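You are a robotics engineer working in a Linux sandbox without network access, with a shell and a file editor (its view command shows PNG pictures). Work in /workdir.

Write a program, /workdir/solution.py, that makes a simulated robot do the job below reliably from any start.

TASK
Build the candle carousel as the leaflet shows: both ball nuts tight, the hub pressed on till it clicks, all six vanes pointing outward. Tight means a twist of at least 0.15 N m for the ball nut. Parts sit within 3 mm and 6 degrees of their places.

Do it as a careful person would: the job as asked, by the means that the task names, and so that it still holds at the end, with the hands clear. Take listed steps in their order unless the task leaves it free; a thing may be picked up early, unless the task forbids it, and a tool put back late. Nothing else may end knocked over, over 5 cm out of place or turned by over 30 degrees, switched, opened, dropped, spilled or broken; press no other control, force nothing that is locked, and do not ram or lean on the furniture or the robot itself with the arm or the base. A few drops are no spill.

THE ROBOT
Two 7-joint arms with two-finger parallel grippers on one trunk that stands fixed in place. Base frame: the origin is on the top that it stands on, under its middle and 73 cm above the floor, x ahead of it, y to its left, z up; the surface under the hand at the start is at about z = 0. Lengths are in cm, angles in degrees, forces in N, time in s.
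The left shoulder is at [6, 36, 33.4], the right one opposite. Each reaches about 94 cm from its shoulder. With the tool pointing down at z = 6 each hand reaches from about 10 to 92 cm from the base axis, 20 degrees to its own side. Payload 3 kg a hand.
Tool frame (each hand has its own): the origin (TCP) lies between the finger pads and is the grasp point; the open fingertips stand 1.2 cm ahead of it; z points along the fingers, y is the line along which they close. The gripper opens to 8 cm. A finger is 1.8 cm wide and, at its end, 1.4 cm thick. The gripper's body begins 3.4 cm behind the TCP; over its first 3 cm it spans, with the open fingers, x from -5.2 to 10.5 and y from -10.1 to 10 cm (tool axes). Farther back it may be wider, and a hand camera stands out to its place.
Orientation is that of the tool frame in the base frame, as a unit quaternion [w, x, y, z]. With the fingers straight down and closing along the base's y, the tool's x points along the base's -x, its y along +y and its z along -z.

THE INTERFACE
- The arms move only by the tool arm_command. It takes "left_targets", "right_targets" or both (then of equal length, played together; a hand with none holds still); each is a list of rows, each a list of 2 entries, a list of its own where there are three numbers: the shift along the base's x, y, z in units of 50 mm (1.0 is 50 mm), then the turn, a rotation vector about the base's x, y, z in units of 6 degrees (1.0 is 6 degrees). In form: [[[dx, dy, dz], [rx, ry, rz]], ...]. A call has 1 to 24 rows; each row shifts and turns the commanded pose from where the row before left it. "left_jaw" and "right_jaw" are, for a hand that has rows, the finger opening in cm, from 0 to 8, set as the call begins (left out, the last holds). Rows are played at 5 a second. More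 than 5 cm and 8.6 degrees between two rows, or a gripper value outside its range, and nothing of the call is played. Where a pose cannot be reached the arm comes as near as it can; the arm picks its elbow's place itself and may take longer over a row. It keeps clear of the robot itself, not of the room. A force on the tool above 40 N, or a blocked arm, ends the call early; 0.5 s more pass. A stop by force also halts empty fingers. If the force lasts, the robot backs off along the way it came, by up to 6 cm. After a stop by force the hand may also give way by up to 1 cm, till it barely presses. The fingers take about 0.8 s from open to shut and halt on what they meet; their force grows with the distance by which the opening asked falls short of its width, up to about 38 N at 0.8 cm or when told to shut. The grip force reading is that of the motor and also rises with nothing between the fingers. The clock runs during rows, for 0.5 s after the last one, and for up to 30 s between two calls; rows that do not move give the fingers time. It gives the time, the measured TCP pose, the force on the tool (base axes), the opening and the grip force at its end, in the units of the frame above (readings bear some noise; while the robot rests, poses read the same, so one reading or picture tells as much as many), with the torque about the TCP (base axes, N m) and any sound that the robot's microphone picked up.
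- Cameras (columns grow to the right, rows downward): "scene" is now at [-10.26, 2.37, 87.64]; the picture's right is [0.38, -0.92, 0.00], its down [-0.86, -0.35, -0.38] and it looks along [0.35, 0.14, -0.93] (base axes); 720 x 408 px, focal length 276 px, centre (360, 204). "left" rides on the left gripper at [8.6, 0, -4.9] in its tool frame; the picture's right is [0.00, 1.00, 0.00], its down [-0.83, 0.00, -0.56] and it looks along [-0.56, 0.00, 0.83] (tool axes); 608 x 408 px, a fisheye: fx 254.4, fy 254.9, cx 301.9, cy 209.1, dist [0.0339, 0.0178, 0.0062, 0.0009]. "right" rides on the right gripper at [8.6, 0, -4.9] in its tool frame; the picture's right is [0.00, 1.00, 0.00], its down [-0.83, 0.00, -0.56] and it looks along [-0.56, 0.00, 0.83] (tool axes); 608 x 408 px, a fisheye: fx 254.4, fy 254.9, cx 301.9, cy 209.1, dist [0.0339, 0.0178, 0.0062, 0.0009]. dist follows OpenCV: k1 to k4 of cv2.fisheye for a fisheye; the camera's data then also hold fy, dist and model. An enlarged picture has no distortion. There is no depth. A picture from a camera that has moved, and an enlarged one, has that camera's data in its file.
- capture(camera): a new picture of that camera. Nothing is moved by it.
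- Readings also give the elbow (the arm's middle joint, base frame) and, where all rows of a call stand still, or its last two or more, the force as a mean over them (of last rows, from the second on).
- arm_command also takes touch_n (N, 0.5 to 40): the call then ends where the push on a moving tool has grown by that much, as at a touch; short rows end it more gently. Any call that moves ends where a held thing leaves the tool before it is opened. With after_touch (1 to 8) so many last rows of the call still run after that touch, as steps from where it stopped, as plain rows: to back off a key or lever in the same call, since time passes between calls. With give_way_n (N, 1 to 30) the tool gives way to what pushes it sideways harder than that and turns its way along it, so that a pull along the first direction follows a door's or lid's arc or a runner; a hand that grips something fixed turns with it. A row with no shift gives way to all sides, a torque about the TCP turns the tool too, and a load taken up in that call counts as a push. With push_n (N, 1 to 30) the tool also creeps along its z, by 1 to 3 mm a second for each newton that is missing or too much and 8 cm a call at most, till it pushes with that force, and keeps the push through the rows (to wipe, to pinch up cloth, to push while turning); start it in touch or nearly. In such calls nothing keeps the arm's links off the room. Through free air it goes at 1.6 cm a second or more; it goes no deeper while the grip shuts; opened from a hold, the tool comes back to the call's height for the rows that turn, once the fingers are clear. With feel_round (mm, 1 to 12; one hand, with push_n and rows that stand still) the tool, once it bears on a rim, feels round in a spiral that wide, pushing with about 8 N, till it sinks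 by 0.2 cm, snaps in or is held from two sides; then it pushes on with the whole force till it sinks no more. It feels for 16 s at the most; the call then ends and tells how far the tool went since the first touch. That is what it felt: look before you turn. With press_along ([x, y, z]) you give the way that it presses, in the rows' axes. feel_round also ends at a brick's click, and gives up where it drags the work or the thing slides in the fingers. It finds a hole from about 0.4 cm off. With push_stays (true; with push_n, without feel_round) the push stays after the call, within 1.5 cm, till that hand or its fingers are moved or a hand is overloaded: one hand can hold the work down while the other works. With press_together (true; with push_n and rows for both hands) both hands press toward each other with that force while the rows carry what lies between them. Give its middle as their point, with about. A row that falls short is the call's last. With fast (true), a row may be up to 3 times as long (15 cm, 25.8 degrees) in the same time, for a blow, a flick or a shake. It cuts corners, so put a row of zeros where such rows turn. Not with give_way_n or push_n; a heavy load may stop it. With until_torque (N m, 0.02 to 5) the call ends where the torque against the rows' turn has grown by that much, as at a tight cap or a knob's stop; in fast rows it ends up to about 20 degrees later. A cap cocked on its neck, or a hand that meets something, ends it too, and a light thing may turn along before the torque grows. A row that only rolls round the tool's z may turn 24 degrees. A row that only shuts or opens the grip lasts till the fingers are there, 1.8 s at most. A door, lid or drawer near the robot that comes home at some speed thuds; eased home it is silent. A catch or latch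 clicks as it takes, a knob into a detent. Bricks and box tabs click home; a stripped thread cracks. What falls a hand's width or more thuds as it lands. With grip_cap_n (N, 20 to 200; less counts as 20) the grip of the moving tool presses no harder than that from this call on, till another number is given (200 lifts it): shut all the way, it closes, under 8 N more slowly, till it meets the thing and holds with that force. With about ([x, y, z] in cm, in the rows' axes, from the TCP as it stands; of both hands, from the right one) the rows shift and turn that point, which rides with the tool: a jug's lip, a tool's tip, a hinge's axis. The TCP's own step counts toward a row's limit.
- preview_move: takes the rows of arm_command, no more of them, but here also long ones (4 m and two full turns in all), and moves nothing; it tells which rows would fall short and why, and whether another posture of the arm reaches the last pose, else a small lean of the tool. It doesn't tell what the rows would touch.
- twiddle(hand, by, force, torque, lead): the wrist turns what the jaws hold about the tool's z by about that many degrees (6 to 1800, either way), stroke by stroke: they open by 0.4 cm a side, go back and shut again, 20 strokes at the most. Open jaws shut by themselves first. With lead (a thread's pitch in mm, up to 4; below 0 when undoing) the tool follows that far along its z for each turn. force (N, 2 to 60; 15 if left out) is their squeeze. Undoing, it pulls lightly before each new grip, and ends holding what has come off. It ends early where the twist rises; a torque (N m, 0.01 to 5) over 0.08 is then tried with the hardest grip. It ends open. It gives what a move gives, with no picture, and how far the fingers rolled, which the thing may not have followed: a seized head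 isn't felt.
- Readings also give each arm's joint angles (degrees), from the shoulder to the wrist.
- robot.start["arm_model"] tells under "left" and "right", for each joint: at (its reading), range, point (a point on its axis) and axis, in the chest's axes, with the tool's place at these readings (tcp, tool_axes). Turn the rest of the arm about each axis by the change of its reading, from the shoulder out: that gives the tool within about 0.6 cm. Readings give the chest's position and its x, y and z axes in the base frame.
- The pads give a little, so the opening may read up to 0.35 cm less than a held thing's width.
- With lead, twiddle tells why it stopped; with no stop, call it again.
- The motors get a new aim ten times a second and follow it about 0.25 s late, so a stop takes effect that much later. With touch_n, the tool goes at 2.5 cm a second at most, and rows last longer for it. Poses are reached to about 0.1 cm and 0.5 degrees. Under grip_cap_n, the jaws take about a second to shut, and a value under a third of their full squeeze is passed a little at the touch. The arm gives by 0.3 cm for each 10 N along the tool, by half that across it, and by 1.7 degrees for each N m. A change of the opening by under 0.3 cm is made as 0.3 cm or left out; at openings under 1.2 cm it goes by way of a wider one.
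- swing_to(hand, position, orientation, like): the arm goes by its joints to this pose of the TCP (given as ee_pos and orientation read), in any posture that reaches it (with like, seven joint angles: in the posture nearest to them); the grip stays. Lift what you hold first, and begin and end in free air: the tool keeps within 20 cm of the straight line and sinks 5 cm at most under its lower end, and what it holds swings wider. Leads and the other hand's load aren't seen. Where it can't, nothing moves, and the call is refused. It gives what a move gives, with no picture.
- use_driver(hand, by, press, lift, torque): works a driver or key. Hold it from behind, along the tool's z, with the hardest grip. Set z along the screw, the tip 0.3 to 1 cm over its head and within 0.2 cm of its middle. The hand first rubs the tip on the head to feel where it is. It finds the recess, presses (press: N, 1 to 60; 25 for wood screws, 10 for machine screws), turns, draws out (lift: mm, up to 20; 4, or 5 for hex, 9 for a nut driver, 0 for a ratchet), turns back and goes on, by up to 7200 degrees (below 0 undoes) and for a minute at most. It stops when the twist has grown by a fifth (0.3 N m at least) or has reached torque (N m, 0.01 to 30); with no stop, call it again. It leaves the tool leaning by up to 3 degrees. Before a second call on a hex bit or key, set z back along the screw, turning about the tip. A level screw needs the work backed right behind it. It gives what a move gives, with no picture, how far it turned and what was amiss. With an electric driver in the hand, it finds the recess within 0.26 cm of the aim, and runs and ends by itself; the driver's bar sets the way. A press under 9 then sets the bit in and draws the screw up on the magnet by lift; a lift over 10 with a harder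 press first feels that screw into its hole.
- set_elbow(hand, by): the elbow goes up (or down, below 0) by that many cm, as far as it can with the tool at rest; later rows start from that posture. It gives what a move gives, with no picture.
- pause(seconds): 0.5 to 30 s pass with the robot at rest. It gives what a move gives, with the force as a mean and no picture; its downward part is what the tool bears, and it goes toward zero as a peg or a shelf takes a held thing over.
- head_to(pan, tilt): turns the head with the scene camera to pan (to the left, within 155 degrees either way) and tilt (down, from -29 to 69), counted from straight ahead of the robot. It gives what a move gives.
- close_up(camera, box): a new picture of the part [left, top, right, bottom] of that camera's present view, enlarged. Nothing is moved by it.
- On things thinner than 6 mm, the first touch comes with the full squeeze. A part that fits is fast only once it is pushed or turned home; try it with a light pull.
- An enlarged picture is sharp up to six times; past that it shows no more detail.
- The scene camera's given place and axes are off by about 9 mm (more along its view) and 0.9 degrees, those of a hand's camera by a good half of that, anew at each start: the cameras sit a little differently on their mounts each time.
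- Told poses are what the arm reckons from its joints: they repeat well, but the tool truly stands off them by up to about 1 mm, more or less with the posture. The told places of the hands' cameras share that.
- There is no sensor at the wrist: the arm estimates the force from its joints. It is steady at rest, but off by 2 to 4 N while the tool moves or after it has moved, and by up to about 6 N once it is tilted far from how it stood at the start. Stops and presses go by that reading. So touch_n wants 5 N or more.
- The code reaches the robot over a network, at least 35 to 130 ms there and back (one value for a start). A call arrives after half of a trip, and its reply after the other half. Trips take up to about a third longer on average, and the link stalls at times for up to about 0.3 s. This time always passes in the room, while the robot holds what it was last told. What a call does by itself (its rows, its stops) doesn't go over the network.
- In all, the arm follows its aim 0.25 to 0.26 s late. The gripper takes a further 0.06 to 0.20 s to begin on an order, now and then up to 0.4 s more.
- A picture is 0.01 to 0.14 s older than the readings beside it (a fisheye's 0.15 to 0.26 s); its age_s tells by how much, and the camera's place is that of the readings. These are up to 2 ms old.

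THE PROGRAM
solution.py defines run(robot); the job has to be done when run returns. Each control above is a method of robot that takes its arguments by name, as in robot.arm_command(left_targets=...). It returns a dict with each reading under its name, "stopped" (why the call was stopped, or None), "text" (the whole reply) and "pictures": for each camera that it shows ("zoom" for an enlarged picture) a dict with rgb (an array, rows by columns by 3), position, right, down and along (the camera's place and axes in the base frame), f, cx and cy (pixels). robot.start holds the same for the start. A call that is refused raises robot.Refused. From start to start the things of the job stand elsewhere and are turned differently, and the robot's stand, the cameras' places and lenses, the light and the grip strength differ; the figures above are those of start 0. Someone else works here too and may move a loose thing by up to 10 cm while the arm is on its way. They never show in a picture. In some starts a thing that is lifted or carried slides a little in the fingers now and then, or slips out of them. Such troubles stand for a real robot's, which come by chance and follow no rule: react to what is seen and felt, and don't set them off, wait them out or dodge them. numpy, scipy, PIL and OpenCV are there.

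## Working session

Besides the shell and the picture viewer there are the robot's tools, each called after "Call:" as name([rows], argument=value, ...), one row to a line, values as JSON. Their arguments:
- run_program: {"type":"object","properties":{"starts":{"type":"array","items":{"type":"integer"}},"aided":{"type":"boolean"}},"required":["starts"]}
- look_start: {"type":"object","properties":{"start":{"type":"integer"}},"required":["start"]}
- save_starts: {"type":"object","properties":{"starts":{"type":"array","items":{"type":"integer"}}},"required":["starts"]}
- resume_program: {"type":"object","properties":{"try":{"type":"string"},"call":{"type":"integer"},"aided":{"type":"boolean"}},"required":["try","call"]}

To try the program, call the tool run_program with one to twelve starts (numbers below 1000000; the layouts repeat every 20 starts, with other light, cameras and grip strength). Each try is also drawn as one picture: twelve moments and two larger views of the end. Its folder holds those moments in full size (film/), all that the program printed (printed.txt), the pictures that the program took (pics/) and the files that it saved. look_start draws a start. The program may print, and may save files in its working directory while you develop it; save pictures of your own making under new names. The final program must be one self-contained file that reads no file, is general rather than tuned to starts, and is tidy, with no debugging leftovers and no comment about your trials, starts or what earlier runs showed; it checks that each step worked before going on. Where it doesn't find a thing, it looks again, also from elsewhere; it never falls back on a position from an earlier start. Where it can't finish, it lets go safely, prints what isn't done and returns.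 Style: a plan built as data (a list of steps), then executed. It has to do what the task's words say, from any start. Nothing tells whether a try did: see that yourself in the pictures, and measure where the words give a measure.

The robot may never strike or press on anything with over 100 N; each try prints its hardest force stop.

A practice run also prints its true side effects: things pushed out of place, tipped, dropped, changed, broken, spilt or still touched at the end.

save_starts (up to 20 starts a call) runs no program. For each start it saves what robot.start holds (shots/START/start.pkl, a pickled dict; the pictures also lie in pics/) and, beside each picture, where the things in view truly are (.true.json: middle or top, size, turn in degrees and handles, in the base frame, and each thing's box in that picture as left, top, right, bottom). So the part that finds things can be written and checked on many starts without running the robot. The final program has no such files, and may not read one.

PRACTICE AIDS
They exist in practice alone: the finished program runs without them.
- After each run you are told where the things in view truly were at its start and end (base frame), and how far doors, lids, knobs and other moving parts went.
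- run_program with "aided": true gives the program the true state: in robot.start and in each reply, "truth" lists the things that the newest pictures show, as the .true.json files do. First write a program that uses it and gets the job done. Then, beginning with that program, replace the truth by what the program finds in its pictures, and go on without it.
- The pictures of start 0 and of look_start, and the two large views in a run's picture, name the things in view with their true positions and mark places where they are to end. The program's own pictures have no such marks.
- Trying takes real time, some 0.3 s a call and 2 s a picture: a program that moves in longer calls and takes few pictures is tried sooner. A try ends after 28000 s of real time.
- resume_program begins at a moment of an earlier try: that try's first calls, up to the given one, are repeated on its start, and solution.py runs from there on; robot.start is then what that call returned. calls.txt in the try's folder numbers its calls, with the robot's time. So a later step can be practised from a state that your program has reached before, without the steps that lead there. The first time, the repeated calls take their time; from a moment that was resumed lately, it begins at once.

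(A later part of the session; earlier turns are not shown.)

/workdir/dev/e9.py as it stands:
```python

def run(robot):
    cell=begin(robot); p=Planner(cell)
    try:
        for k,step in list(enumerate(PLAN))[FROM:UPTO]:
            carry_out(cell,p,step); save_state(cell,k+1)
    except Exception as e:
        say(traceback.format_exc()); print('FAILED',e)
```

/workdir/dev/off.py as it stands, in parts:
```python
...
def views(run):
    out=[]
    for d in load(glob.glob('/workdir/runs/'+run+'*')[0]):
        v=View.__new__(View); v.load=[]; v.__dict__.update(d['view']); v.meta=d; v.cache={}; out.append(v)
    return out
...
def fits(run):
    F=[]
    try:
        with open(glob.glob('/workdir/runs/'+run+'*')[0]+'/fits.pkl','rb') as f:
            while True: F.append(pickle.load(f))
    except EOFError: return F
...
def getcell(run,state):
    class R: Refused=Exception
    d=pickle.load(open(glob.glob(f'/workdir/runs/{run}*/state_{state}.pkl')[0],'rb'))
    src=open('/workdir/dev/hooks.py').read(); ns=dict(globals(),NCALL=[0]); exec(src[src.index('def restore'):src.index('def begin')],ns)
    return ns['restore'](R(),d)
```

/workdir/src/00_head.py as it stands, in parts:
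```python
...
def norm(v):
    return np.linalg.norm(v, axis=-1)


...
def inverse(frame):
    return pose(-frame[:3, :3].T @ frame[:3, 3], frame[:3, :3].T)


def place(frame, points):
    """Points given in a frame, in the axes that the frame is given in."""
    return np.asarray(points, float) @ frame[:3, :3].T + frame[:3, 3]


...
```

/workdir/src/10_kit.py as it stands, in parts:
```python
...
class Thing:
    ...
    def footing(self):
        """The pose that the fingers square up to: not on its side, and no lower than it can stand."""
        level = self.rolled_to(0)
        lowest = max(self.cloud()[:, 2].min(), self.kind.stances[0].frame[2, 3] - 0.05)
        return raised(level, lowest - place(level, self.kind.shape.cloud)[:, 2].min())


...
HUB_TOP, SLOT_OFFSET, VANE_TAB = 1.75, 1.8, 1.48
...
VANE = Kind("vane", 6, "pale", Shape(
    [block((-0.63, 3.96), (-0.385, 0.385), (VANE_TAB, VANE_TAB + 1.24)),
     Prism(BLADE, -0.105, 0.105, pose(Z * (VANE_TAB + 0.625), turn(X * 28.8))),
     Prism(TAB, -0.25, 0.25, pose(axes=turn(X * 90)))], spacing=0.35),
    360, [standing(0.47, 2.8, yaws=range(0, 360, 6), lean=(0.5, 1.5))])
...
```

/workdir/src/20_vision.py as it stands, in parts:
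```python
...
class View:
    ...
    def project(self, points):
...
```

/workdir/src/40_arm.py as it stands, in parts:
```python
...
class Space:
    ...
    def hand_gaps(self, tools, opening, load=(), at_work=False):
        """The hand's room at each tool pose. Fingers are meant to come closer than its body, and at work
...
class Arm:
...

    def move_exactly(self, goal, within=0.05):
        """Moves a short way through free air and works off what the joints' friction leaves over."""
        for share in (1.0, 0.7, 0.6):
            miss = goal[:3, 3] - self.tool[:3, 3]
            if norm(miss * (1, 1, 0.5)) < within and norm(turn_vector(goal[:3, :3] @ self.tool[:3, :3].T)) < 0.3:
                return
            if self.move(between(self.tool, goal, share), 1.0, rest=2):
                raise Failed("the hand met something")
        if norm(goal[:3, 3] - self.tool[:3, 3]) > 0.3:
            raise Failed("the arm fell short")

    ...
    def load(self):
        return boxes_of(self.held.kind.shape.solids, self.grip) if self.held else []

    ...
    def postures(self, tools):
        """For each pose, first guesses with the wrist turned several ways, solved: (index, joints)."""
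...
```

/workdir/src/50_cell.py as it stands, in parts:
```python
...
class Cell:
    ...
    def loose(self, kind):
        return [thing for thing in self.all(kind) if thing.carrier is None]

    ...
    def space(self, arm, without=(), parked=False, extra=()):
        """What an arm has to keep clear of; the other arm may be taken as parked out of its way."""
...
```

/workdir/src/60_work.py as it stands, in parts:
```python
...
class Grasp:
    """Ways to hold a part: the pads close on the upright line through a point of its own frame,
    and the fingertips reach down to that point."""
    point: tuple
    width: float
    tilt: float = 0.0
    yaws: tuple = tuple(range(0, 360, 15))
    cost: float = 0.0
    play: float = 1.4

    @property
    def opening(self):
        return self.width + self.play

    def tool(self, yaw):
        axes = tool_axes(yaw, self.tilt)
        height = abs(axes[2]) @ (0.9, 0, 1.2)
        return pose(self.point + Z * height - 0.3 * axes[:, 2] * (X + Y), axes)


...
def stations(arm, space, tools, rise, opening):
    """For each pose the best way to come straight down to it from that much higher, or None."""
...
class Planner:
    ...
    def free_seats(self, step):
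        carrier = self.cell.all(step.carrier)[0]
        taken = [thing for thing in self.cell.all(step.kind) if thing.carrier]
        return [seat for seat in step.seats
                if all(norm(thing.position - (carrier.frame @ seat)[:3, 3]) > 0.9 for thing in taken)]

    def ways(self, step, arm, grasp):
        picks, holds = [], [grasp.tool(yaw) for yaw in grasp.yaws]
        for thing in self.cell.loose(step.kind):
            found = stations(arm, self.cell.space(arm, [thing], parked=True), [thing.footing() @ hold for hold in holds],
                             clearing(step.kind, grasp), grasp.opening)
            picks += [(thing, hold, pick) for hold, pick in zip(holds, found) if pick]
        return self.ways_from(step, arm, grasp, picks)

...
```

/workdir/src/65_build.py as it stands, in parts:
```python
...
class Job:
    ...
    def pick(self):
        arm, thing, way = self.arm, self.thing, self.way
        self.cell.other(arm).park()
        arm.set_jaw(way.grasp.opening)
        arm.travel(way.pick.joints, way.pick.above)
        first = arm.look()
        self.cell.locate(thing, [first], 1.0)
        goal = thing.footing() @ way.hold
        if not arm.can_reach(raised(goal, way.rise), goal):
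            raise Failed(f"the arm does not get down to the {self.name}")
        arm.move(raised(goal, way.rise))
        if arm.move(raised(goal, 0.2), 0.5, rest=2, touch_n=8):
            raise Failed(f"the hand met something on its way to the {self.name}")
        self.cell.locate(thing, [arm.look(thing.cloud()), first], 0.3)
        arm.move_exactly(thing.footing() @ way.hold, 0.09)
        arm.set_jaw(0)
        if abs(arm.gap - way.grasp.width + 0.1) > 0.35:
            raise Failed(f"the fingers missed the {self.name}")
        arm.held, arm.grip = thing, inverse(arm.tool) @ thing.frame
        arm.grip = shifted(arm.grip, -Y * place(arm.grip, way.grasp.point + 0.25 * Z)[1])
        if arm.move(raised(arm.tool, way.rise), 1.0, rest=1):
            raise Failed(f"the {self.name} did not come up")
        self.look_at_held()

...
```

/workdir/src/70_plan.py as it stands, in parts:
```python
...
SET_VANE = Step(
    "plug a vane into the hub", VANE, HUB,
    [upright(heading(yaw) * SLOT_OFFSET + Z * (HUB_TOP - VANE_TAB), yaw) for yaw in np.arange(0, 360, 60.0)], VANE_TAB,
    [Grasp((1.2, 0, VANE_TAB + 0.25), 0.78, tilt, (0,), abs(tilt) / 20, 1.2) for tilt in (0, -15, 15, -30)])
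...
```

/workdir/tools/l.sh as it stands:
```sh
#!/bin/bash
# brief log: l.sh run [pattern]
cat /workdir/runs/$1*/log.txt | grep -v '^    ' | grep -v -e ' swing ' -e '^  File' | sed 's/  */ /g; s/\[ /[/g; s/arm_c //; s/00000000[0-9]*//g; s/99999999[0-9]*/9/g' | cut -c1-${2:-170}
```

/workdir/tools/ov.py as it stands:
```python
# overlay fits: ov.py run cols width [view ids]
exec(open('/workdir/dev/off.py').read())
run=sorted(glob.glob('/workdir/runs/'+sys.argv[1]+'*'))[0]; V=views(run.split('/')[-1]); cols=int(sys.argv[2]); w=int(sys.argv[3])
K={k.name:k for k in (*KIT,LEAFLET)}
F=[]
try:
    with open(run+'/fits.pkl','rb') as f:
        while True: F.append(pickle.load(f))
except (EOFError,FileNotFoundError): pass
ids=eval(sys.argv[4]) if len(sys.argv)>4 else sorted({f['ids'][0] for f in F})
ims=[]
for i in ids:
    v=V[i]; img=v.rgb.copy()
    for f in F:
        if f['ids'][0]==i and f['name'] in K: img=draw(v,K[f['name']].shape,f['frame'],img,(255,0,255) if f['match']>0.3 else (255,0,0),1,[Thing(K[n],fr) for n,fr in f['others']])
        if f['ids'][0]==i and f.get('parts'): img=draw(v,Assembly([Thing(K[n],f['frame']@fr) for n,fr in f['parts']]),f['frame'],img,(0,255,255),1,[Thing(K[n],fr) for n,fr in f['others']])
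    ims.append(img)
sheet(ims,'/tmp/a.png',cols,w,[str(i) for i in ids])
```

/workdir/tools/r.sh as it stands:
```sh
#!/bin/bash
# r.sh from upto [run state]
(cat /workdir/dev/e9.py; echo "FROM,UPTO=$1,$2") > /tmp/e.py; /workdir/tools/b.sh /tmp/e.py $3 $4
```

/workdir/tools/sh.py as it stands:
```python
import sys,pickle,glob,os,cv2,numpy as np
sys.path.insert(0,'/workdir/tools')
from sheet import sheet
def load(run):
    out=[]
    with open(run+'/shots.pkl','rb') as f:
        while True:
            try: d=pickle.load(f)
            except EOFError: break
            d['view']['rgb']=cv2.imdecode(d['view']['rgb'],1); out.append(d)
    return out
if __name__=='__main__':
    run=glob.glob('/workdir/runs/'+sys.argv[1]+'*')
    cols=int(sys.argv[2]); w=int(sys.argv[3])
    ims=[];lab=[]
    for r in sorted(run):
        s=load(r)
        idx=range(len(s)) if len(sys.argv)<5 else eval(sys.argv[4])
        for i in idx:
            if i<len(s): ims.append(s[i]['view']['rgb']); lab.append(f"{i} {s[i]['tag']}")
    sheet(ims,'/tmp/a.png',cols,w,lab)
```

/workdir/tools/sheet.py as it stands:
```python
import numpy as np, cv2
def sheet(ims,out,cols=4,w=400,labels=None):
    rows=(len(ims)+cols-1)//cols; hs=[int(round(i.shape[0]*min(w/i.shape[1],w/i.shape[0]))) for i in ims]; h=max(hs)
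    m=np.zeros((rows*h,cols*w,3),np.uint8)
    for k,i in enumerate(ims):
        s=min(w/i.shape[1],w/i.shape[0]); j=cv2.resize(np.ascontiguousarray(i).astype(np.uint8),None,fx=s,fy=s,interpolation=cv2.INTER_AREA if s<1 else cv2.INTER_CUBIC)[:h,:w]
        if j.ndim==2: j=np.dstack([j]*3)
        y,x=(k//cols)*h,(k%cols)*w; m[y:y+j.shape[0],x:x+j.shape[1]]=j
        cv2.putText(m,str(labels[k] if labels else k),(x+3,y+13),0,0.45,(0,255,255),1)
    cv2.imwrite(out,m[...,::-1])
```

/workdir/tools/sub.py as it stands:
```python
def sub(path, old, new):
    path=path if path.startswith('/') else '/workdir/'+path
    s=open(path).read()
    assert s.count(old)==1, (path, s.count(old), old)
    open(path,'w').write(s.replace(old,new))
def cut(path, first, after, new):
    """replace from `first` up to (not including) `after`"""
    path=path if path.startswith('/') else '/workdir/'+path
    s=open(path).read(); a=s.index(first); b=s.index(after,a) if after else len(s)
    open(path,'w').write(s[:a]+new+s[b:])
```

```bash
cd /workdir; python3 - <<'E'
exec(open('/workdir/dev/off.py').read())
V=views('038'); F=np.array([[ 0.94,0.15,0.32,34.62],[-0.33,0.06,0.94,-7.71],[ 0.12,-0.99,0.1,0.35],[0,0,0,1]])
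ims=[]
for i in (10,12,14,16,18,2):
    u,v=V[i].project(place(F,(0,0,0.6))).astype(int); ims.append(V[i].rgb[max(v-45,0):v+45,max(u-45,0):u+45])
sheet(ims,'/tmp/a.png',3,400)
E
```

```text
(no output)
```

View /tmp/a.png

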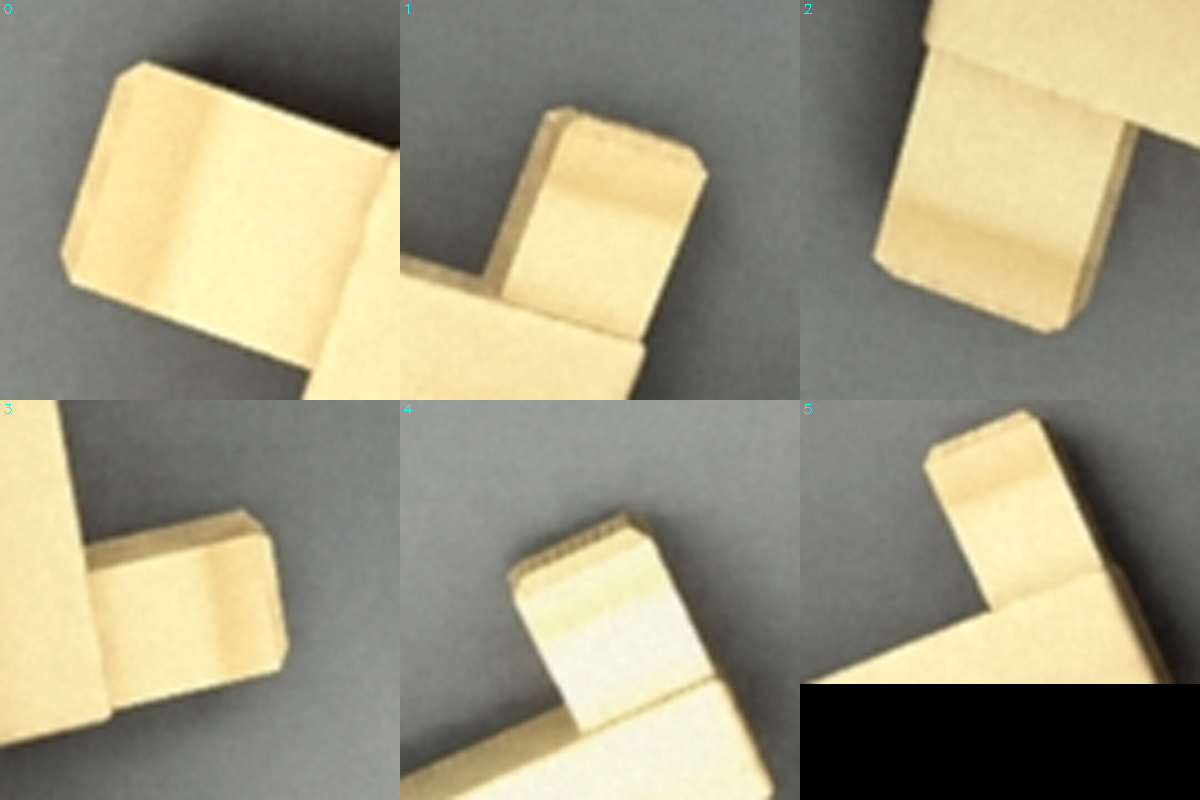

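```bash
cd /workdir; python3 - <<'E'
import sys; sys.path.insert(0,'/workdir/tools')
from sub import *
sub('src/40_arm.py','def move_exactly(self, goal, within=0.05):','def move_exactly(self, goal, within=0.06):')
sub('src/40_arm.py','for share in (1.0, 0.7, 0.6):','for share in (1.0, 0.6, 0.5, 0.6, 0.5):')
sub('src/60_work.py','''    cost: float = 0.0
    play: float = 1.4
''','''    cost: float = 0.0
    play: float = 1.4
''')
sub('src/65_build.py','if abs(arm.gap - way.grasp.width + 0.1) > 0.35:','if abs(arm.gap - way.grasp.width + 0.07) > 0.22:')
E
tools/r.sh 12 19 036 12
```

```text
/workdir/runs/036_start3/state_12.pkl call 603
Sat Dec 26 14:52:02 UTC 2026
```

Call:
resume_program(try="036_start3", call=603)

```text
start 3: the program ran to its end; ended at 1235 s after 213 calls; force stops 0; side effects: none; picture: runs/041_start3/film.png
truly, at the start (base frame, cm): carousel foot middle [31.6, 5.5, 7.4], turned -97.0 degrees; tall tealight middle [21.9, -10.1, 1.0], turned -84.0 degrees; tall tealight middle [15.1, -13.7, 1.0], turned -111.0 degrees; tall tealight middle [17.4, -22.4, 1.0], turned -119.0 degrees; tall tealight middle [22.1, -30.4, 1.0], turned -79.0 degrees; turntable with spindle middle [42.5, -13.0, 9.3], turned -90.0 degrees; turned tree middle [39.0, -22.7, 3.5], turned -90.0 degrees; turned pillar middle [33.6, -10.8, 5.3], turned -100.0 degrees; turned tree middle [39.0, -28.3, 3.5], turned -90.0 degrees; turned pillar middle [28.9, -15.9, 5.3], turned -77.0 degrees; cross beam middle [42.0, 30.3, 0.5], turned -82.0 degrees; wooden vane middle [24.5, 39.9, 1.9], turned -90.0 degrees; wooden vane middle [29.7, 39.9, 1.9], turned -90.0 degrees; wooden vane middle [34.9, 39.9, 1.9], turned -90.0 degrees; wooden vane middle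 [24.5, 25.9, 1.9], turned -90.0 degrees; wooden vane middle [29.7, 25.9, 1.9], turned -90.0 degrees
truly, at the end (base frame, cm): carousel foot middle [31.6, 5.5, 7.4], turned -97.0 degrees; tall tealight middle [38.4, 9.1, 2.2], turned -76.0 degrees; tall tealight middle [37.4, 0.5, 2.2], turned 32.0 degrees; tall tealight middle [25.0, 1.9, 2.2], turned -141.0 degrees; tall tealight middle [22.1, -30.4, 1.0], turned -79.0 degrees; turntable with spindle middle [31.7, 5.5, 9.5], turned -99.0 degrees; turned tree middle [28.8, 6.0, 5.7], turned 126.0 degrees; turned pillar middle [30.7, -2.3, 7.2], turned -107.0 degrees; turned tree middle [34.5, 5.0, 5.7], turned -39.0 degrees; turned pillar middle [32.6, 13.3, 7.2], turned -97.0 degrees; cross beam middle [31.6, 5.5, 13.0], turned 83.0 degrees; wooden vane middle [33.6, -0.1, 19.0], turned -70.0 degrees; wooden vane middle [35.5, 10.0, 19.0], turned 50.0 degrees; wooden vane middle [37.5, 4.4, 19.0], turned -10.0 degrees; wooden vane middle [24.5, 25.9, 1.9], turned -90.0 degrees; wooden vane middle [27.8, 1.0, 19.0], turned -130.0 degrees
FAILED no hand can take a vane to its place
```

```bash
cd /workdir; tools/l.sh 041 | grep -v -e ' fit ' | cut -c1-130 | grep -e WAY -e STATE -e touch_n -e feel -e "jaw': 0" -e heard -e Fail -e found | head -100
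```

```text
WAY hub [49.7 -28.1 0. ] left tilt 0 yaws -112 -174 cost 0.31 0.0 0.0 [56. 62. 0. 60. -0. 58. -56.] [50. -15. -0. 154. 0. 41. -124
 #614 l 13 {'touch_n': 8} t 947.2 [49.71 -28.38 1.68] F [-0.5 0.1 1.3] g 7.06 
 #617 l 2 {'left_jaw': 0.0} t 950.2 [49.68 -28.21 1.39] F [-0.3 0.2 1.5] g 5.73 
 #634 l 8 {'touch_n': 7} t 972.7 [31.58 5.48 19.31] F [0.4 -0.3 0.5] g 5.73 
 #635 l 8 {'touch_n': 6} t 974.9 [31.61 5.46 18.73] F [-0.4 -0.7 2.9] g 5.73 
 #636 l 7 {'touch_n': 34} t 977.0 [31.65 5.4 18.69] F [-0.5 1.1 16.6] g 5.73 
 #637 l 9 {'touch_n': 34} t 979.4 [31.72 5.42 18.55] F [-1.6 2.3 35.9] g 5.71 
STATE 13 call 640 real 108
WAY vane [29.7 29.78 0.43] right tilt 0 yaws -90 -131 cost 0.68 0.1 0.0 [62. 45. 9. 93. -9. 43. -195.] [59. -8. 0. 143. -0. 45. -1
 #651 r 9 {'touch_n': 8} t 1002.8 [29.71 28.87 3.59] F [-1.3 -0.7 2. ] g 2.0 
 #657 r 2 {'right_jaw': 0.0} t 1009.3 [29.72 28.91 3.51] F [-1.7 -0.8 -0.5] g 0.71 
 #673 r 8 {'touch_n': 7} t 1029.5 [29.68 3.18 22.09] F [-1.7 0.2 0. ] g 0.71 in row 5 (right hand): the force on the tool changed 
 #685 r 9 {'touch_n': 7} t 1042.7 [29.64 3.22 22.07] F [-2.9 0.8 1.2] g 0.71 in row 5 (right hand): the force on the tool changed 
 #686 r 3 {'push_n': 8, 'feel_round': 3, 'press_along': [0, 0, -1]} t 1045.8 [29.6 3.3 20.58] F [0.3 -1.3 0. ] g 0.71 in row 3 (ri
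 #687 r 2 {'touch_n': 10} t 1046.8 [29.62 3.37 21.04] F [-1.3 -0.7 -2. ] g 0.71 
 #688 r 8 {'touch_n': 10} t 1049.0 [29.71 3.36 20.58] F [-2.3 -1.4 6.1] g 0.71 
STATE 14 call 691 real 233
WAY vane [34.9 29.78 0.44] right tilt 0 yaws -90 109 cost 0.85 0.36 0.0 [54. 49. 14. 87. -14. 46. -196.] [61. 0. -0. 133. -0. 46. 
 #700 r 9 {'touch_n': 8} t 1064.1 [34.87 28.94 3.6 ] F [-1.7 -1. -0.5] g 2.02 
 #702 r 2 {'right_jaw': 0.0} t 1065.9 [34.86 28.93 3.6 ] F [-1.1 -0.9 -0.1] g 0.71 
 #716 r 9 {'touch_n': 7} t 1085.7 [30.71 8.24 21.48] F [-0.7 0.1 2.1] g 0.71 
 #717 r 11 {'touch_n': 10} t 1088.6 [30.71 8.37 20.65] F [-0.7 1.7 5. ] g 0.71 
STATE 15 call 720 real 306
WAY vane [34.91 43.75 0.41] left tilt 0 yaws -90 -11 cost 2.45 1.54 0.0 [-35. 19. 29. 144. 153. -21. 107.] [47. -14. 0. 149. -0. 4
 #731 l 9 {'touch_n': 8} t 1111.1 [34.95 42.91 3.62] F [-0.1 -0.7 1.6] g 1.95 
 #737 l 2 {'left_jaw': 0.0} t 1117.7 [34.93 42.88 3.35] F [0.4 -0.7 0.6] g 0.71 
 #749 l 9 {'touch_n': 7} t 1136.3 [34.56 4.85 21.28] F [0.1 -0.3 0.9] g 0.71 
 #750 l 11 {'touch_n': 10} t 1139.2 [34.6 4.86 20.45] F [-1.7 -1.1 8.6] g 0.71 
STATE 16 call 753 real 390
WAY vane [29.73 43.76 0.4 ] left tilt 0 yaws -90 49 cost 3.24 1.55 1.17 [-39. 14. 31. 153. 154. -16. 107.] [47. -18. -1. 153. -0. 
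 #763 l 9 {'touch_n': 8} t 1157.6 [29.76 42.93 3.56] F [0. -0.2 1.3] g 2.02 
 #766 l 2 {'left_jaw': 0.0} t 1160.5 [29.66 42.89 3.37] F [0.5 -0.4 0.4] g 0.71 
 #779 l 8 {'touch_n': 7} t 1179.3 [33.58 7.73 21.41] F [0.4 0.2 0.7] g 0.71 
 #780 l 12 {'touch_n': 10} t 1182.3 [33.63 7.72 20.46] F [0.9 -0.8 7.6] g 0.71 
STATE 17 call 783 real 471
WAY vane [24.5 43.76 0.4 ] left tilt 0 yaws -90 -71 cost 4.27 2.54 1.22 [-46. 9. 36. 162. 154. -12. 106.] [52. -13. -1. 148. 1. 45
 #793 l 9 {'touch_n': 8} t 1200.7 [24.47 42.88 3.55] F [0.1 -0.7 0.8] g 2.02 
 #796 l 2 {'left_jaw': 0.0} t 1203.6 [24.47 42.89 3.36] F [0.3 -0.5 0.9] g 0.71 
 REFUSED swing_to it found no way there; nothing moved [-8. -2. 17. 153. 107. 14. 57.] [-38.2, 8.4, 25.5, 161.3, 160.8, -11.7, 95.
 #811 l 9 {'touch_n': 7} t 1228.6 [32.65 2.74 21.25] F [-0.4 0.6 1. ] g 0.71 
 #812 l 11 {'touch_n': 10} t 1231.4 [32.67 2.68 20.47] F [-0.2 0. 5.1] g 0.71 
STATE 18 call 815 real 568
<run_path>.Failed: no hand can take a vane to its place
```

```bash
cd /workdir; ls runs/041_start3/film | tail -4; tools/l.sh 041 | sed -n '/#657/,/STATE 14/p' | cut -c1-140; python3 tools/ov.py 041 3 600 '[9,10,11,12,13,14]'
```

```text
08_1147s.png
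09_1210s.png
10_1210s.png
11_1235s.png
 #657 r 2 {'right_jaw': 0.0} t 1009.3 [29.72 28.91 3.51] F [-1.7 -0.8 -0.5] g 0.71 
 #658 r 5 t 1010.9 [29.74 28.91 7.04] F [-1.3 0.2 -1.4] g 0.71 
 fit vane [8] m 0.54 [29.68 30.2 4.06] d [-0.03 0.04 0. ] [0.1 0. -0.1] lean 0.73
 fit vane [8] m 0.53 [29.68 30.24 4.08] d [-0.03 0.08 0.03] [0.1 -0. -0.1] lean 0.74
 fit vane [9] m 0.75 [30.45 4.17 20.84] d [-0.04 -0.04 0. ] [0. -0.1 0.2] lean 0.49
 fit vane [9] m 0.74 [30.46 4.17 20.84] d [-0.04 -0.04 0. ] [0. -0.2 0.1] lean 0.54
 fit foot [9] m 0.85 [31.6 5.56 -0.04] d [0.01 0.02 0.03] [0.1 0.1 -0.5] lean 0.09
 fit ? [9] m 0.85 [31.63 5.6 0.52] d [-0.03 0.06 0. ] [-0.1 -0.1 0.7] lean 0.15
 fit hub [9] m 0.92 [31.65 5.55 17.22] d [0. 0.01 0. ] [0.4 -0.1 -0. ] lean 0.65
 #665 r 1 t 1019.8 [29.68 3.13 23.39] F [-0.9 0.8 0.8] g 0.71 
 #666 r 4 t 1021.2 [29.67 3.19 22.49] F [-1.5 -1.1 1.3] g 0.71 
 fit vane [10] m 0.72 [30.45 4.16 19.52] d [0. -0.01 0.01] [0.1 -0.1 -0. ] lean 0.93
 fit vane [10] m 0.71 [30.49 4.2 19.56] d [0.04 0.03 0.05] [0.2 -0.2 -0. ] lean 1.08
 fit hub [10, 9] m 0.87 [31.65 5.55 17.26] d [-0. -0.01 0.04] [0.2 -0. -0.1] lean 0.81
 #668 r 3 t 1022.9 [29.69 3.26 22.22] F [-2.4 -0.2 0.6] g 0.71 
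 #669 r 3 t 1024.1 [29.69 3.26 22.22] F [-2.5 -0.2 0.6] g 0.71 
 #670 r 3 t 1025.3 [29.69 3.26 22.22] F [-2.4 -0.2 0.7] g 0.71 
 #671 r 3 t 1026.5 [29.69 3.26 22.22] F [-2.6 -0.1 0.7] g 0.71 
 #672 r 3 t 1027.8 [29.58 3.14 22.12] F [-1.4 -0.4 -0.7] g 0.71 
 #673 r 8 {'touch_n': 7} t 1029.5 [29.68 3.18 22.09] F [-1.7 0.2 0. ] g 0.71 in row 5 (right hand): the force on the tool changed by as much
 #674 r 3 t 1030.7 [29.63 3.15 24.08] F [-2.4 1. -1.7] g 0.71 
 #676 r 4 t 1032.2 [28.58 2.05 24.08] F [-0.9 0.6 0.1] g 0.71 
 fit vane [11] m 0.73 [29.37 3.02 21.11] d [0. 0.02 -0. ] [-0. 0. -0.] lean 0.78
 fit vane [11] m 0.73 [29.37 3.01 21.1 ] d [-0.01 0.01 -0.01] [-0.1 0. -0. ] lean 0.74
 fit foot [11] m 0.76 [31.57 5.54 -0.02] d [-0.03 -0.02 0.02] [0. 0. 0.] lean 0.12
 fit ? [11] m 0.86 [31.62 5.58 0.49] d [0.01 -0.01 -0.05] [-0.1 0. -0. ] lean 0.15
 fit hub [11] m 0.9 [31.62 5.53 17.22] d [-0. 0. -0.01] [0.1 0.1 0. ] lean 0.82
 #678 r 2 t 1034.5 [29.63 3.2 23.34] F [-1.5 -0.9 -1.5] g 0.71 
 #679 r 4 t 1035.9 [29.65 3.2 22.56] F [-1.3 -0.2 0.3] g 0.71 
 fit vane [12] m 0.74 [30.44 4.16 19.6 ] d [0. -0.01 0.01] [0.1 0. 0. ] lean 0.87
 fit vane [12] m 0.73 [30.48 4.19 19.63] d [0.03 0.02 0.04] [0.1 -0.2 0. ] lean 0.98
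 fit hub [12, 11] m 0.86 [31.63 5.53 17.19] d [0.01 -0. -0.03] [-0.2 0.2 -0. ] lean 0.57
 #681 r 3 t 1037.5 [29.65 3.11 22.1 ] F [-1.8 0.3 1.5] g 0.71 
 #682 r 3 t 1038.8 [29.64 3.21 22.1 ] F [-2. -0.5 0.9] g 0.71 
 #683 r 3 t 1040.0 [29.74 3.19 22.08] F [-2.5 -0.3 0.6] g 0.71 
 #684 r 3 t 1041.2 [29.63 3.18 22.16] F [-1.9 0.7 -0.1] g 0.71 
 #685 r 9 {'touch_n': 7} t 1042.7 [29.64 3.22 22.07] F [-2.9 0.8 1.2] g 0.71 in row 5 (right hand): the force on the tool changed by as much
 #686 r 3 {'push_n': 8, 'feel_round': 3, 'press_along': [0, 0, -1]} t 1045.8 [29.6 3.3 20.58] F [0.3 -1.3 0. ] g 0.71 in row 3 (right hand):
 #687 r 2 {'touch_n': 10} t 1046.8 [29.62 3.37 21.04] F [-1.3 -0.7 -2. ] g 0.71 
 #688 r 8 {'touch_n': 10} t 1049.0 [29.71 3.36 20.58] F [-2.3 -1.4 6.1] g 0.71 
 #689 r 2 {'right_jaw': 1.58} t 1050.7 [29.71 3.36 20.57] F [-2.6 0.2 -0.4] g 1.61 
 #690 r 5 t 1052.3 [29.66 3.28 23.82] F [-0.3 1.4 -1.3] g 1.61 
 fit vane [13] m 0.69 [30.58 4.38 17.74] d [0.09 0.06 0.13] [0.8 -0.8 -0.1] lean 1.93
STATE 14 call 691 real 233
```

View /tmp/a.png

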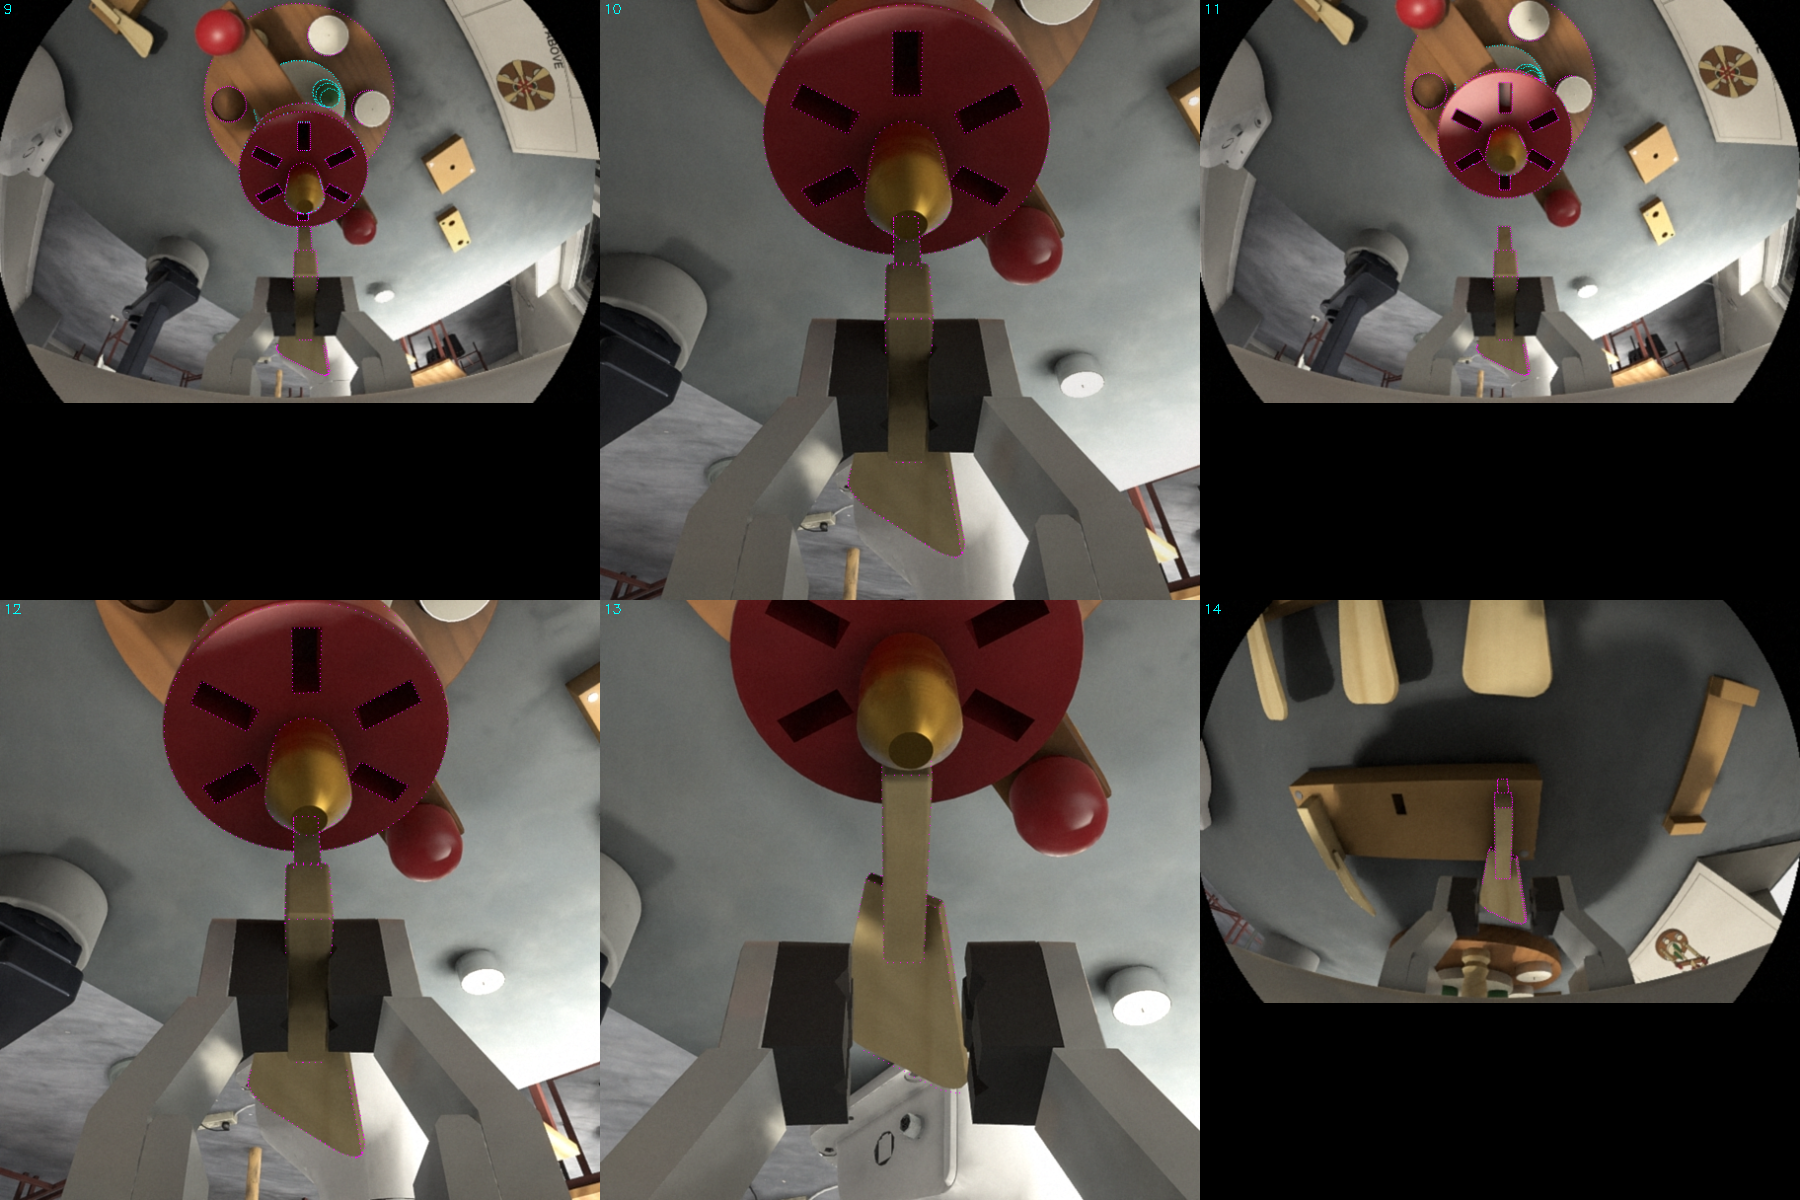

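```bash
cd /workdir; cat > /tmp/v4.py <<'E'
exec(open('/workdir/dev/off.py').read())
V=views(sys.argv[1]); F=fits(sys.argv[1]); hub=None
for f in F:
    v=V[f['ids'][0]]; T=v.meta['tool']
    if f['name']=='hub': hub=f['frame']
    if f['name']=='vane':
        g=inverse(f['frame'])@T
        print(f['ids'],v.meta['side'][0],'g',v.meta['gap'],'m%.2f'%f['match'],f['frame'][:3,3],'tool in vane',g[:3,3],'pitch %.1f'%np.degrees(np.arcsin(f['frame'][2,0])),'r %.2f'%norm((f['frame'][:2,3]-hub[:2,3])) if f['frame'][2,3]>10 else '')
E
python3 /tmp/v4.py 041
```

```text
[6] r g 2.0 m0.66 [29.67 30.14  0.52] tool in vane [1.51 0.05 6.33] pitch -0.4 
[7, 6] r g 2.0 m0.61 [29.65 30.16  0.52] tool in vane [1.27 0.03 3.07] pitch -0.4 
[8] r g 0.71 m0.54 [29.68 30.2   4.06] tool in vane [1.27 0.02 2.99] pitch -0.4 
[8] r g 0.71 m0.53 [29.68 30.24  4.08] tool in vane [1.3  0.02 2.97] pitch -0.5 
[9] r g 0.71 m0.75 [30.45  4.17 20.84] tool in vane [1.21 0.03 2.99] pitch -0.5 r 1.78
[9] r g 0.71 m0.74 [30.46  4.17 20.84] tool in vane [1.21 0.03 2.99] pitch -0.5 r 1.78
[10] r g 0.71 m0.72 [30.45  4.16 19.52] tool in vane [1.2  0.02 2.99] pitch -0.9 r 1.84
[10] r g 0.71 m0.71 [30.49  4.2  19.56] tool in vane [1.24 0.02 2.95] pitch -1.1 r 1.79
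[11] r g 0.71 m0.73 [29.37  3.02 21.11] tool in vane [1.21 0.03 2.99] pitch -0.8 r 3.40
[11] r g 0.71 m0.73 [29.37  3.01 21.1 ] tool in vane [1.2  0.03 3.  ] pitch -0.7 r 3.41
[12] r g 0.71 m0.74 [30.44  4.16 19.6 ] tool in vane [1.2  0.02 2.98] pitch -0.9 r 1.81
[12] r g 0.71 m0.73 [30.48  4.19 19.63] tool in vane [1.24 0.02 2.95] pitch -1.0 r 1.77
[13] r g 1.61 m0.69 [30.58  4.38 17.74] tool in vane [1.23 0.   6.12] pitch -1.9 r 1.56
[14] r g 2.02 m0.64 [34.85 30.13  0.48] tool in vane [1.49 0.02 6.43] pitch -0.3 
[15, 14] r g 2.02 m0.61 [34.84 30.17  0.51] tool in vane [ 1.21 -0.01  3.1 ] pitch -0.4 
[16] r g 0.71 m0.56 [34.81 30.13  4.02] tool in vane [1.16 0.01 3.1 ] pitch -0.5 
[16] r g 0.71 m0.58 [34.81 30.16  4.05] tool in vane [1.19 0.02 3.08] pitch -0.6 
[17] r g 0.71 m0.76 [31.08  7.37 20.74] tool in vane [1.16 0.02 3.09] pitch 0.4 r 1.92
[17] r g 0.71 m0.76 [31.11  7.28 20.82] tool in vane [1.24 0.02 3.02] pitch 0.1 r 1.83
[18] r g 0.71 m0.68 [31.01  7.24 19.44] tool in vane [1.13 0.   3.08] pitch -0.2 r 1.85
[18] r g 0.71 m0.68 [31.07  7.09 19.56] tool in vane [1.27 0.01 2.97] pitch -0.6 r 1.68
[19] r g 1.61 m0.80 [31.18  7.06 17.69] tool in vane [1.08 0.03 6.37] pitch -2.0 r 1.64
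[20] l g 1.95 m0.70 [34.91 44.12  0.48] tool in vane [ 1.56 -0.05  6.43] pitch -0.3 
[21, 20] l g 1.95 m0.65 [34.9  44.11  0.43] tool in vane [1.18 0.01 3.2 ] pitch -0.5 
[22] l g 0.71 m0.69 [34.88 44.14  3.92] tool in vane [ 1.18 -0.01  2.93] pitch -0.4 
[22] l g 0.71 m0.67 [34.88 44.1   3.89] tool in vane [ 1.15 -0.01  2.97] pitch -0.3 
[23] l g 0.71 m0.84 [33.45  5.2  20.93] tool in vane [ 1.19 -0.    2.94] pitch 0.5 r 1.80
[23] l g 0.71 m0.84 [33.49  5.2  20.91] tool in vane [ 1.16 -0.    2.96] pitch 0.6 r 1.83
[24] l g 0.71 m0.75 [33.45  5.2  19.4 ] tool in vane [ 1.16 -0.01  2.93] pitch -0.2 r 1.82
[24] l g 0.71 m0.74 [33.4   5.21 19.44] tool in vane [ 1.21 -0.01  2.89] pitch -0.4 r 1.77
[25] l g 1.61 m0.66 [33.25  5.17 17.63] tool in vane [1.22 0.02 6.08] pitch -1.2 r 1.63
[26] l g 2.02 m0.71 [29.69 44.07  0.42] tool in vane [ 1.48 -0.    6.44] pitch -0.1 
[27, 26] l g 2.02 m0.64 [29.7  44.09  0.42] tool in vane [1.14 0.02 3.15] pitch -0.4 
[28] l g 0.71 m0.67 [29.67 44.05  3.88] tool in vane [ 1.18 -0.01  2.97] pitch -0.3 
[28] l g 0.71 m0.68 [29.68 44.03  3.86] tool in vane [ 1.15 -0.01  2.99] pitch -0.3 
[29] l g 0.71 m0.81 [32.87  6.83 20.88] tool in vane [ 1.17 -0.    2.97] pitch -0.0 r 1.82
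[29] l g 0.71 m0.80 [32.81  6.76 20.94] tool in vane [ 1.26 -0.    2.91] pitch -0.2 r 1.72
[30] l g 0.71 m0.78 [32.84  6.88 19.48] tool in vane [ 1.15 -0.01  2.95] pitch -0.9 r 1.84
[30] l g 0.71 m0.76 [32.77  6.8  19.56] tool in vane [ 1.25 -0.01  2.89] pitch -1.1 r 1.73
[31] l g 1.61 m0.78 [32.74  6.7  17.6 ] tool in vane [1.06 0.03 6.12] pitch -2.0 r 1.66
[32] l g 2.02 m0.70 [24.49 44.08  0.4 ] tool in vane [1.49 0.01 6.4 ] pitch -0.2 
[33, 32] l g 2.02 m0.67 [24.49 44.12  0.41] tool in vane [ 1.22 -0.06  3.15] pitch -0.4 
[34] l g 0.71 m0.64 [24.47 44.09  3.91] tool in vane [ 1.17 -0.02  2.95] pitch -0.4 
[34] l g 0.71 m0.63 [24.47 44.08  3.9 ] tool in vane [ 1.16 -0.02  2.96] pitch -0.3 
[35] l g 0.71 m0.80 [32.25  3.72 20.96] tool in vane [ 1.15 -0.01  2.95] pitch 0.0 r 1.84
[35] l g 0.71 m0.80 [32.25  3.72 20.95] tool in vane [ 1.15 -0.01  2.96] pitch -0.0 r 1.84
[36] l g 0.71 m0.69 [32.27  3.77 19.5 ] tool in vane [ 1.14 -0.02  2.94] pitch -0.5 r 1.82
[36] l g 0.71 m0.73 [32.24  3.85 19.56] tool in vane [ 1.21 -0.01  2.88] pitch -0.8 r 1.74
[37] l g 1.61 m0.65 [32.19  3.95 17.64] tool in vane [1.26 0.03 6.16] pitch -0.4 r 1.64
```

```bash
cd /workdir; cat > /tmp/p1.py <<'E'
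exec(open('/workdir/dev/off.py').read())
c=getcell('041',18); a=c.left
print(a.chain.low,a.chain.high)
t=c.loose(VANE)[0]; p=Planner(c); print(len(p.free_seats(SET_VANE)))
for arm in c.arms:
  for yaw in (0,180):
    for tilt in (0,-15,15,-30,30):
        g=Grasp((1.2,0,VANE_TAB+.25),.78,tilt,(yaw,),0,1.2); T=t.footing()@g.tool(yaw); sp=c.space(arm,[t],parked=True)
        i,j=arm.postures(T[None]); s=stations(arm,sp,[T],3.5,2.0)[0]
        w=p.ways(SET_VANE,arm,g)
        print(arm.side,yaw,tilt,'gap %.1f'%sp.hand_gaps(T[None],2.0,at_work=True)[0],len(j),j[0].round() if len(j) else '',s and round(s.cost,1),[round(x.cost,1) for x in w])
E
python3 /tmp/p1.py; python3 - <<'E'
import json,glob
for n in range(20):
    f=glob.glob(f'/workdir/shots/{n}/**/*scene.true.json',recursive=True)
    if not f: print(n,'none'); continue
    L=json.load(open(f[0])); L=L['things'] if isinstance(L,dict) else L
    print(n,[(x['centre'][0],x['centre'][1]) for x in L if 'vane' in x['name']][:6],[(x['centre'][:2],x['yaw']) for x in L if 'foot' in x['name']], [x['size'] for x in L if 'vane' in x['name']][:1] if n==0 else '')
E
```

```text
[-164.  -99. -164.    6. -164.  -33. -209.] [164.  99. 164. 174. 164. 179. 119.]
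1
left 0 0 gap 1.2 2 [   5.   13.   -4.  166. -126.   -1.   38.] None []
left 0 -15 gap 2.1 0  None []
left 0 15 gap 0.3 4 [ -27.   13.   51.  169.  126.    5. -193.] None []
left 0 -30 gap 2.6 2 [ 38.   6.  -8. 173. -56.  30.  -4.] None []
left 0 30 gap -0.1 0  None []
left 180 0 gap 1.2 2 [  19.   15.   -9.  161. -150.   -5. -110.] 2.0 [np.float64(3.6)]
left 180 -15 gap 0.3 4 [-27.  13.  51. 169. 126.   5. -13.] None []
left 180 15 gap 2.1 2 [  76.   28.  -48.  155. -150.  -15.  -89.] None []
left 180 -30 gap -0.1 2 [-69.  38.  59. 160. 151.  -6. -75.] None []
left 180 30 gap 2.6 3 [  39.    6.   -9.  173.  -56.   30. -184.] None []
right 0 0 gap -0.1 2 [  72.   46.    2.   96.   -3.   38. -195.] None []
right 0 -15 gap 0.6 3 [  64.   44.   10.  108.   -6.   15. -195.] None []
right 0 15 gap -1.1 2 [  76.   53.   -1.   80.   -4.   62. -193.] None []
right 0 -30 gap 1.3 3 [  56.   46.   16.  115.  -12.   -7. -194.] None []
right 0 30 gap -1.5 3 [  77.   67.   -1.   53.   -6.   89. -193.] None []
right 180 0 gap -0.1 3 [ 74.  46.  -0.  97.   0.  38. -16.] None []
right 180 -15 gap -1.1 3 [ 76.  53.  -1.  80.  -4.  62. -13.] None []
right 180 15 gap 0.6 3 [ 71.  43.   4. 108.   7.  15. -24.] None []
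right 180 -30 gap -1.5 3 [ 77.  67.  -1.  53.  -6.  89. -13.] None []
right 180 30 gap 1.3 3 [ 58.  46.  19. 114.  20.  -7. -42.] None []
0 [(24.5, 49.9), (29.7, 49.9), (34.9, 49.9), (24.5, 35.9), (29.7, 35.9)] [([33.6, 14.2], -93.0)] [[9.4, 3.2, 3.1]]
1 [(24.5, 39.9), (29.7, 39.9), (34.9, 39.9), (24.5, 25.9), (29.7, 25.9)] [([33.8, 7.9], -90.0)] 
2 [(24.5, 39.9), (29.7, 39.9), (34.9, 39.9), (24.5, 25.9), (29.7, 25.9)] [([28.0, 7.2], -88.0)] 
3 [(24.5, 39.9), (29.7, 39.9), (34.9, 39.9), (24.5, 25.9), (29.7, 25.9)] [([31.6, 5.5], -97.0)] 
4 [(24.5, 39.9), (29.7, 39.9), (34.9, 39.9), (24.5, 25.9), (29.7, 25.9)] [([29.2, 5.4], -104.0)] 
5 [(24.5, 39.9), (29.7, 39.9), (34.9, 39.9), (24.5, 25.9), (29.7, 25.9)] [([29.8, 5.8], -83.0)] 
6 [(24.5, 49.9), (29.7, 49.9), (34.9, 49.9), (24.5, 35.9), (29.7, 35.9)] [([34.2, 16.8], -105.0)] 
7 [(24.5, 49.9), (29.7, 49.9), (34.9, 49.9), (24.5, 35.9), (29.7, 35.9)] [([29.6, 14.1], -93.0)] 
8 [(24.5, 49.9), (29.7, 49.9), (34.9, 49.9), (24.5, 35.9), (29.7, 35.9)] [([34.4, 18.0], -86.0)] 
9 [(24.5, 39.9), (29.7, 39.9), (34.9, 39.9), (24.5, 25.9), (29.7, 25.9)] [([33.0, 6.5], -107.0)] 
10 [(24.5, 39.9), (29.7, 39.9), (34.9, 39.9), (24.5, 25.9), (29.7, 25.9)] [([30.9, 6.0], -78.0)] 
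11 [(24.5, 49.9), (29.7, 49.9), (34.9, 49.9), (24.5, 35.9), (29.7, 35.9)] [([36.4, 16.1], -88.0)] 
12 [(24.5, 49.9), (29.7, 49.9), (34.9, 49.9), (24.5, 35.9), (29.7, 35.9)] [([33.0, 16.7], -79.0)] 
13 [(24.5, 39.9), (29.7, 39.9), (34.9, 39.9), (24.5, 25.9), (29.7, 25.9)] [([36.7, 7.6], -94.0)] 
14 [(24.5, 49.9), (29.7, 49.9), (34.9, 49.9), (24.5, 35.9), (29.7, 35.9)] [([34.9, 14.1], -93.0)] 
15 [(24.5, 39.9), (29.7, 39.9), (34.9, 39.9), (24.5, 25.9), (29.7, 25.9)] [([31.1, 5.3], -102.0)] 
16 [(24.5, 39.9), (29.7, 39.9), (34.9, 39.9), (24.5, 25.9), (29.7, 25.9)] [([28.7, 6.2], -95.0)] 
17 [(24.5, 39.9), (29.7, 39.9), (34.9, 39.9), (24.5, 25.9), (29.7, 25.9)] [([36.4, 6.5], -88.0)] 
18 [(24.5, 49.9), (29.7, 49.9), (34.9, 49.9), (24.5, 35.9), (29.7, 35.9)] [([33.3, 13.9], -90.0)] 
19 [(24.5, 39.9), (29.7, 39.9), (34.9, 39.9), (24.5, 25.9), (29.7, 25.9)] [([36.8, 5.1], -99.0)] 
```

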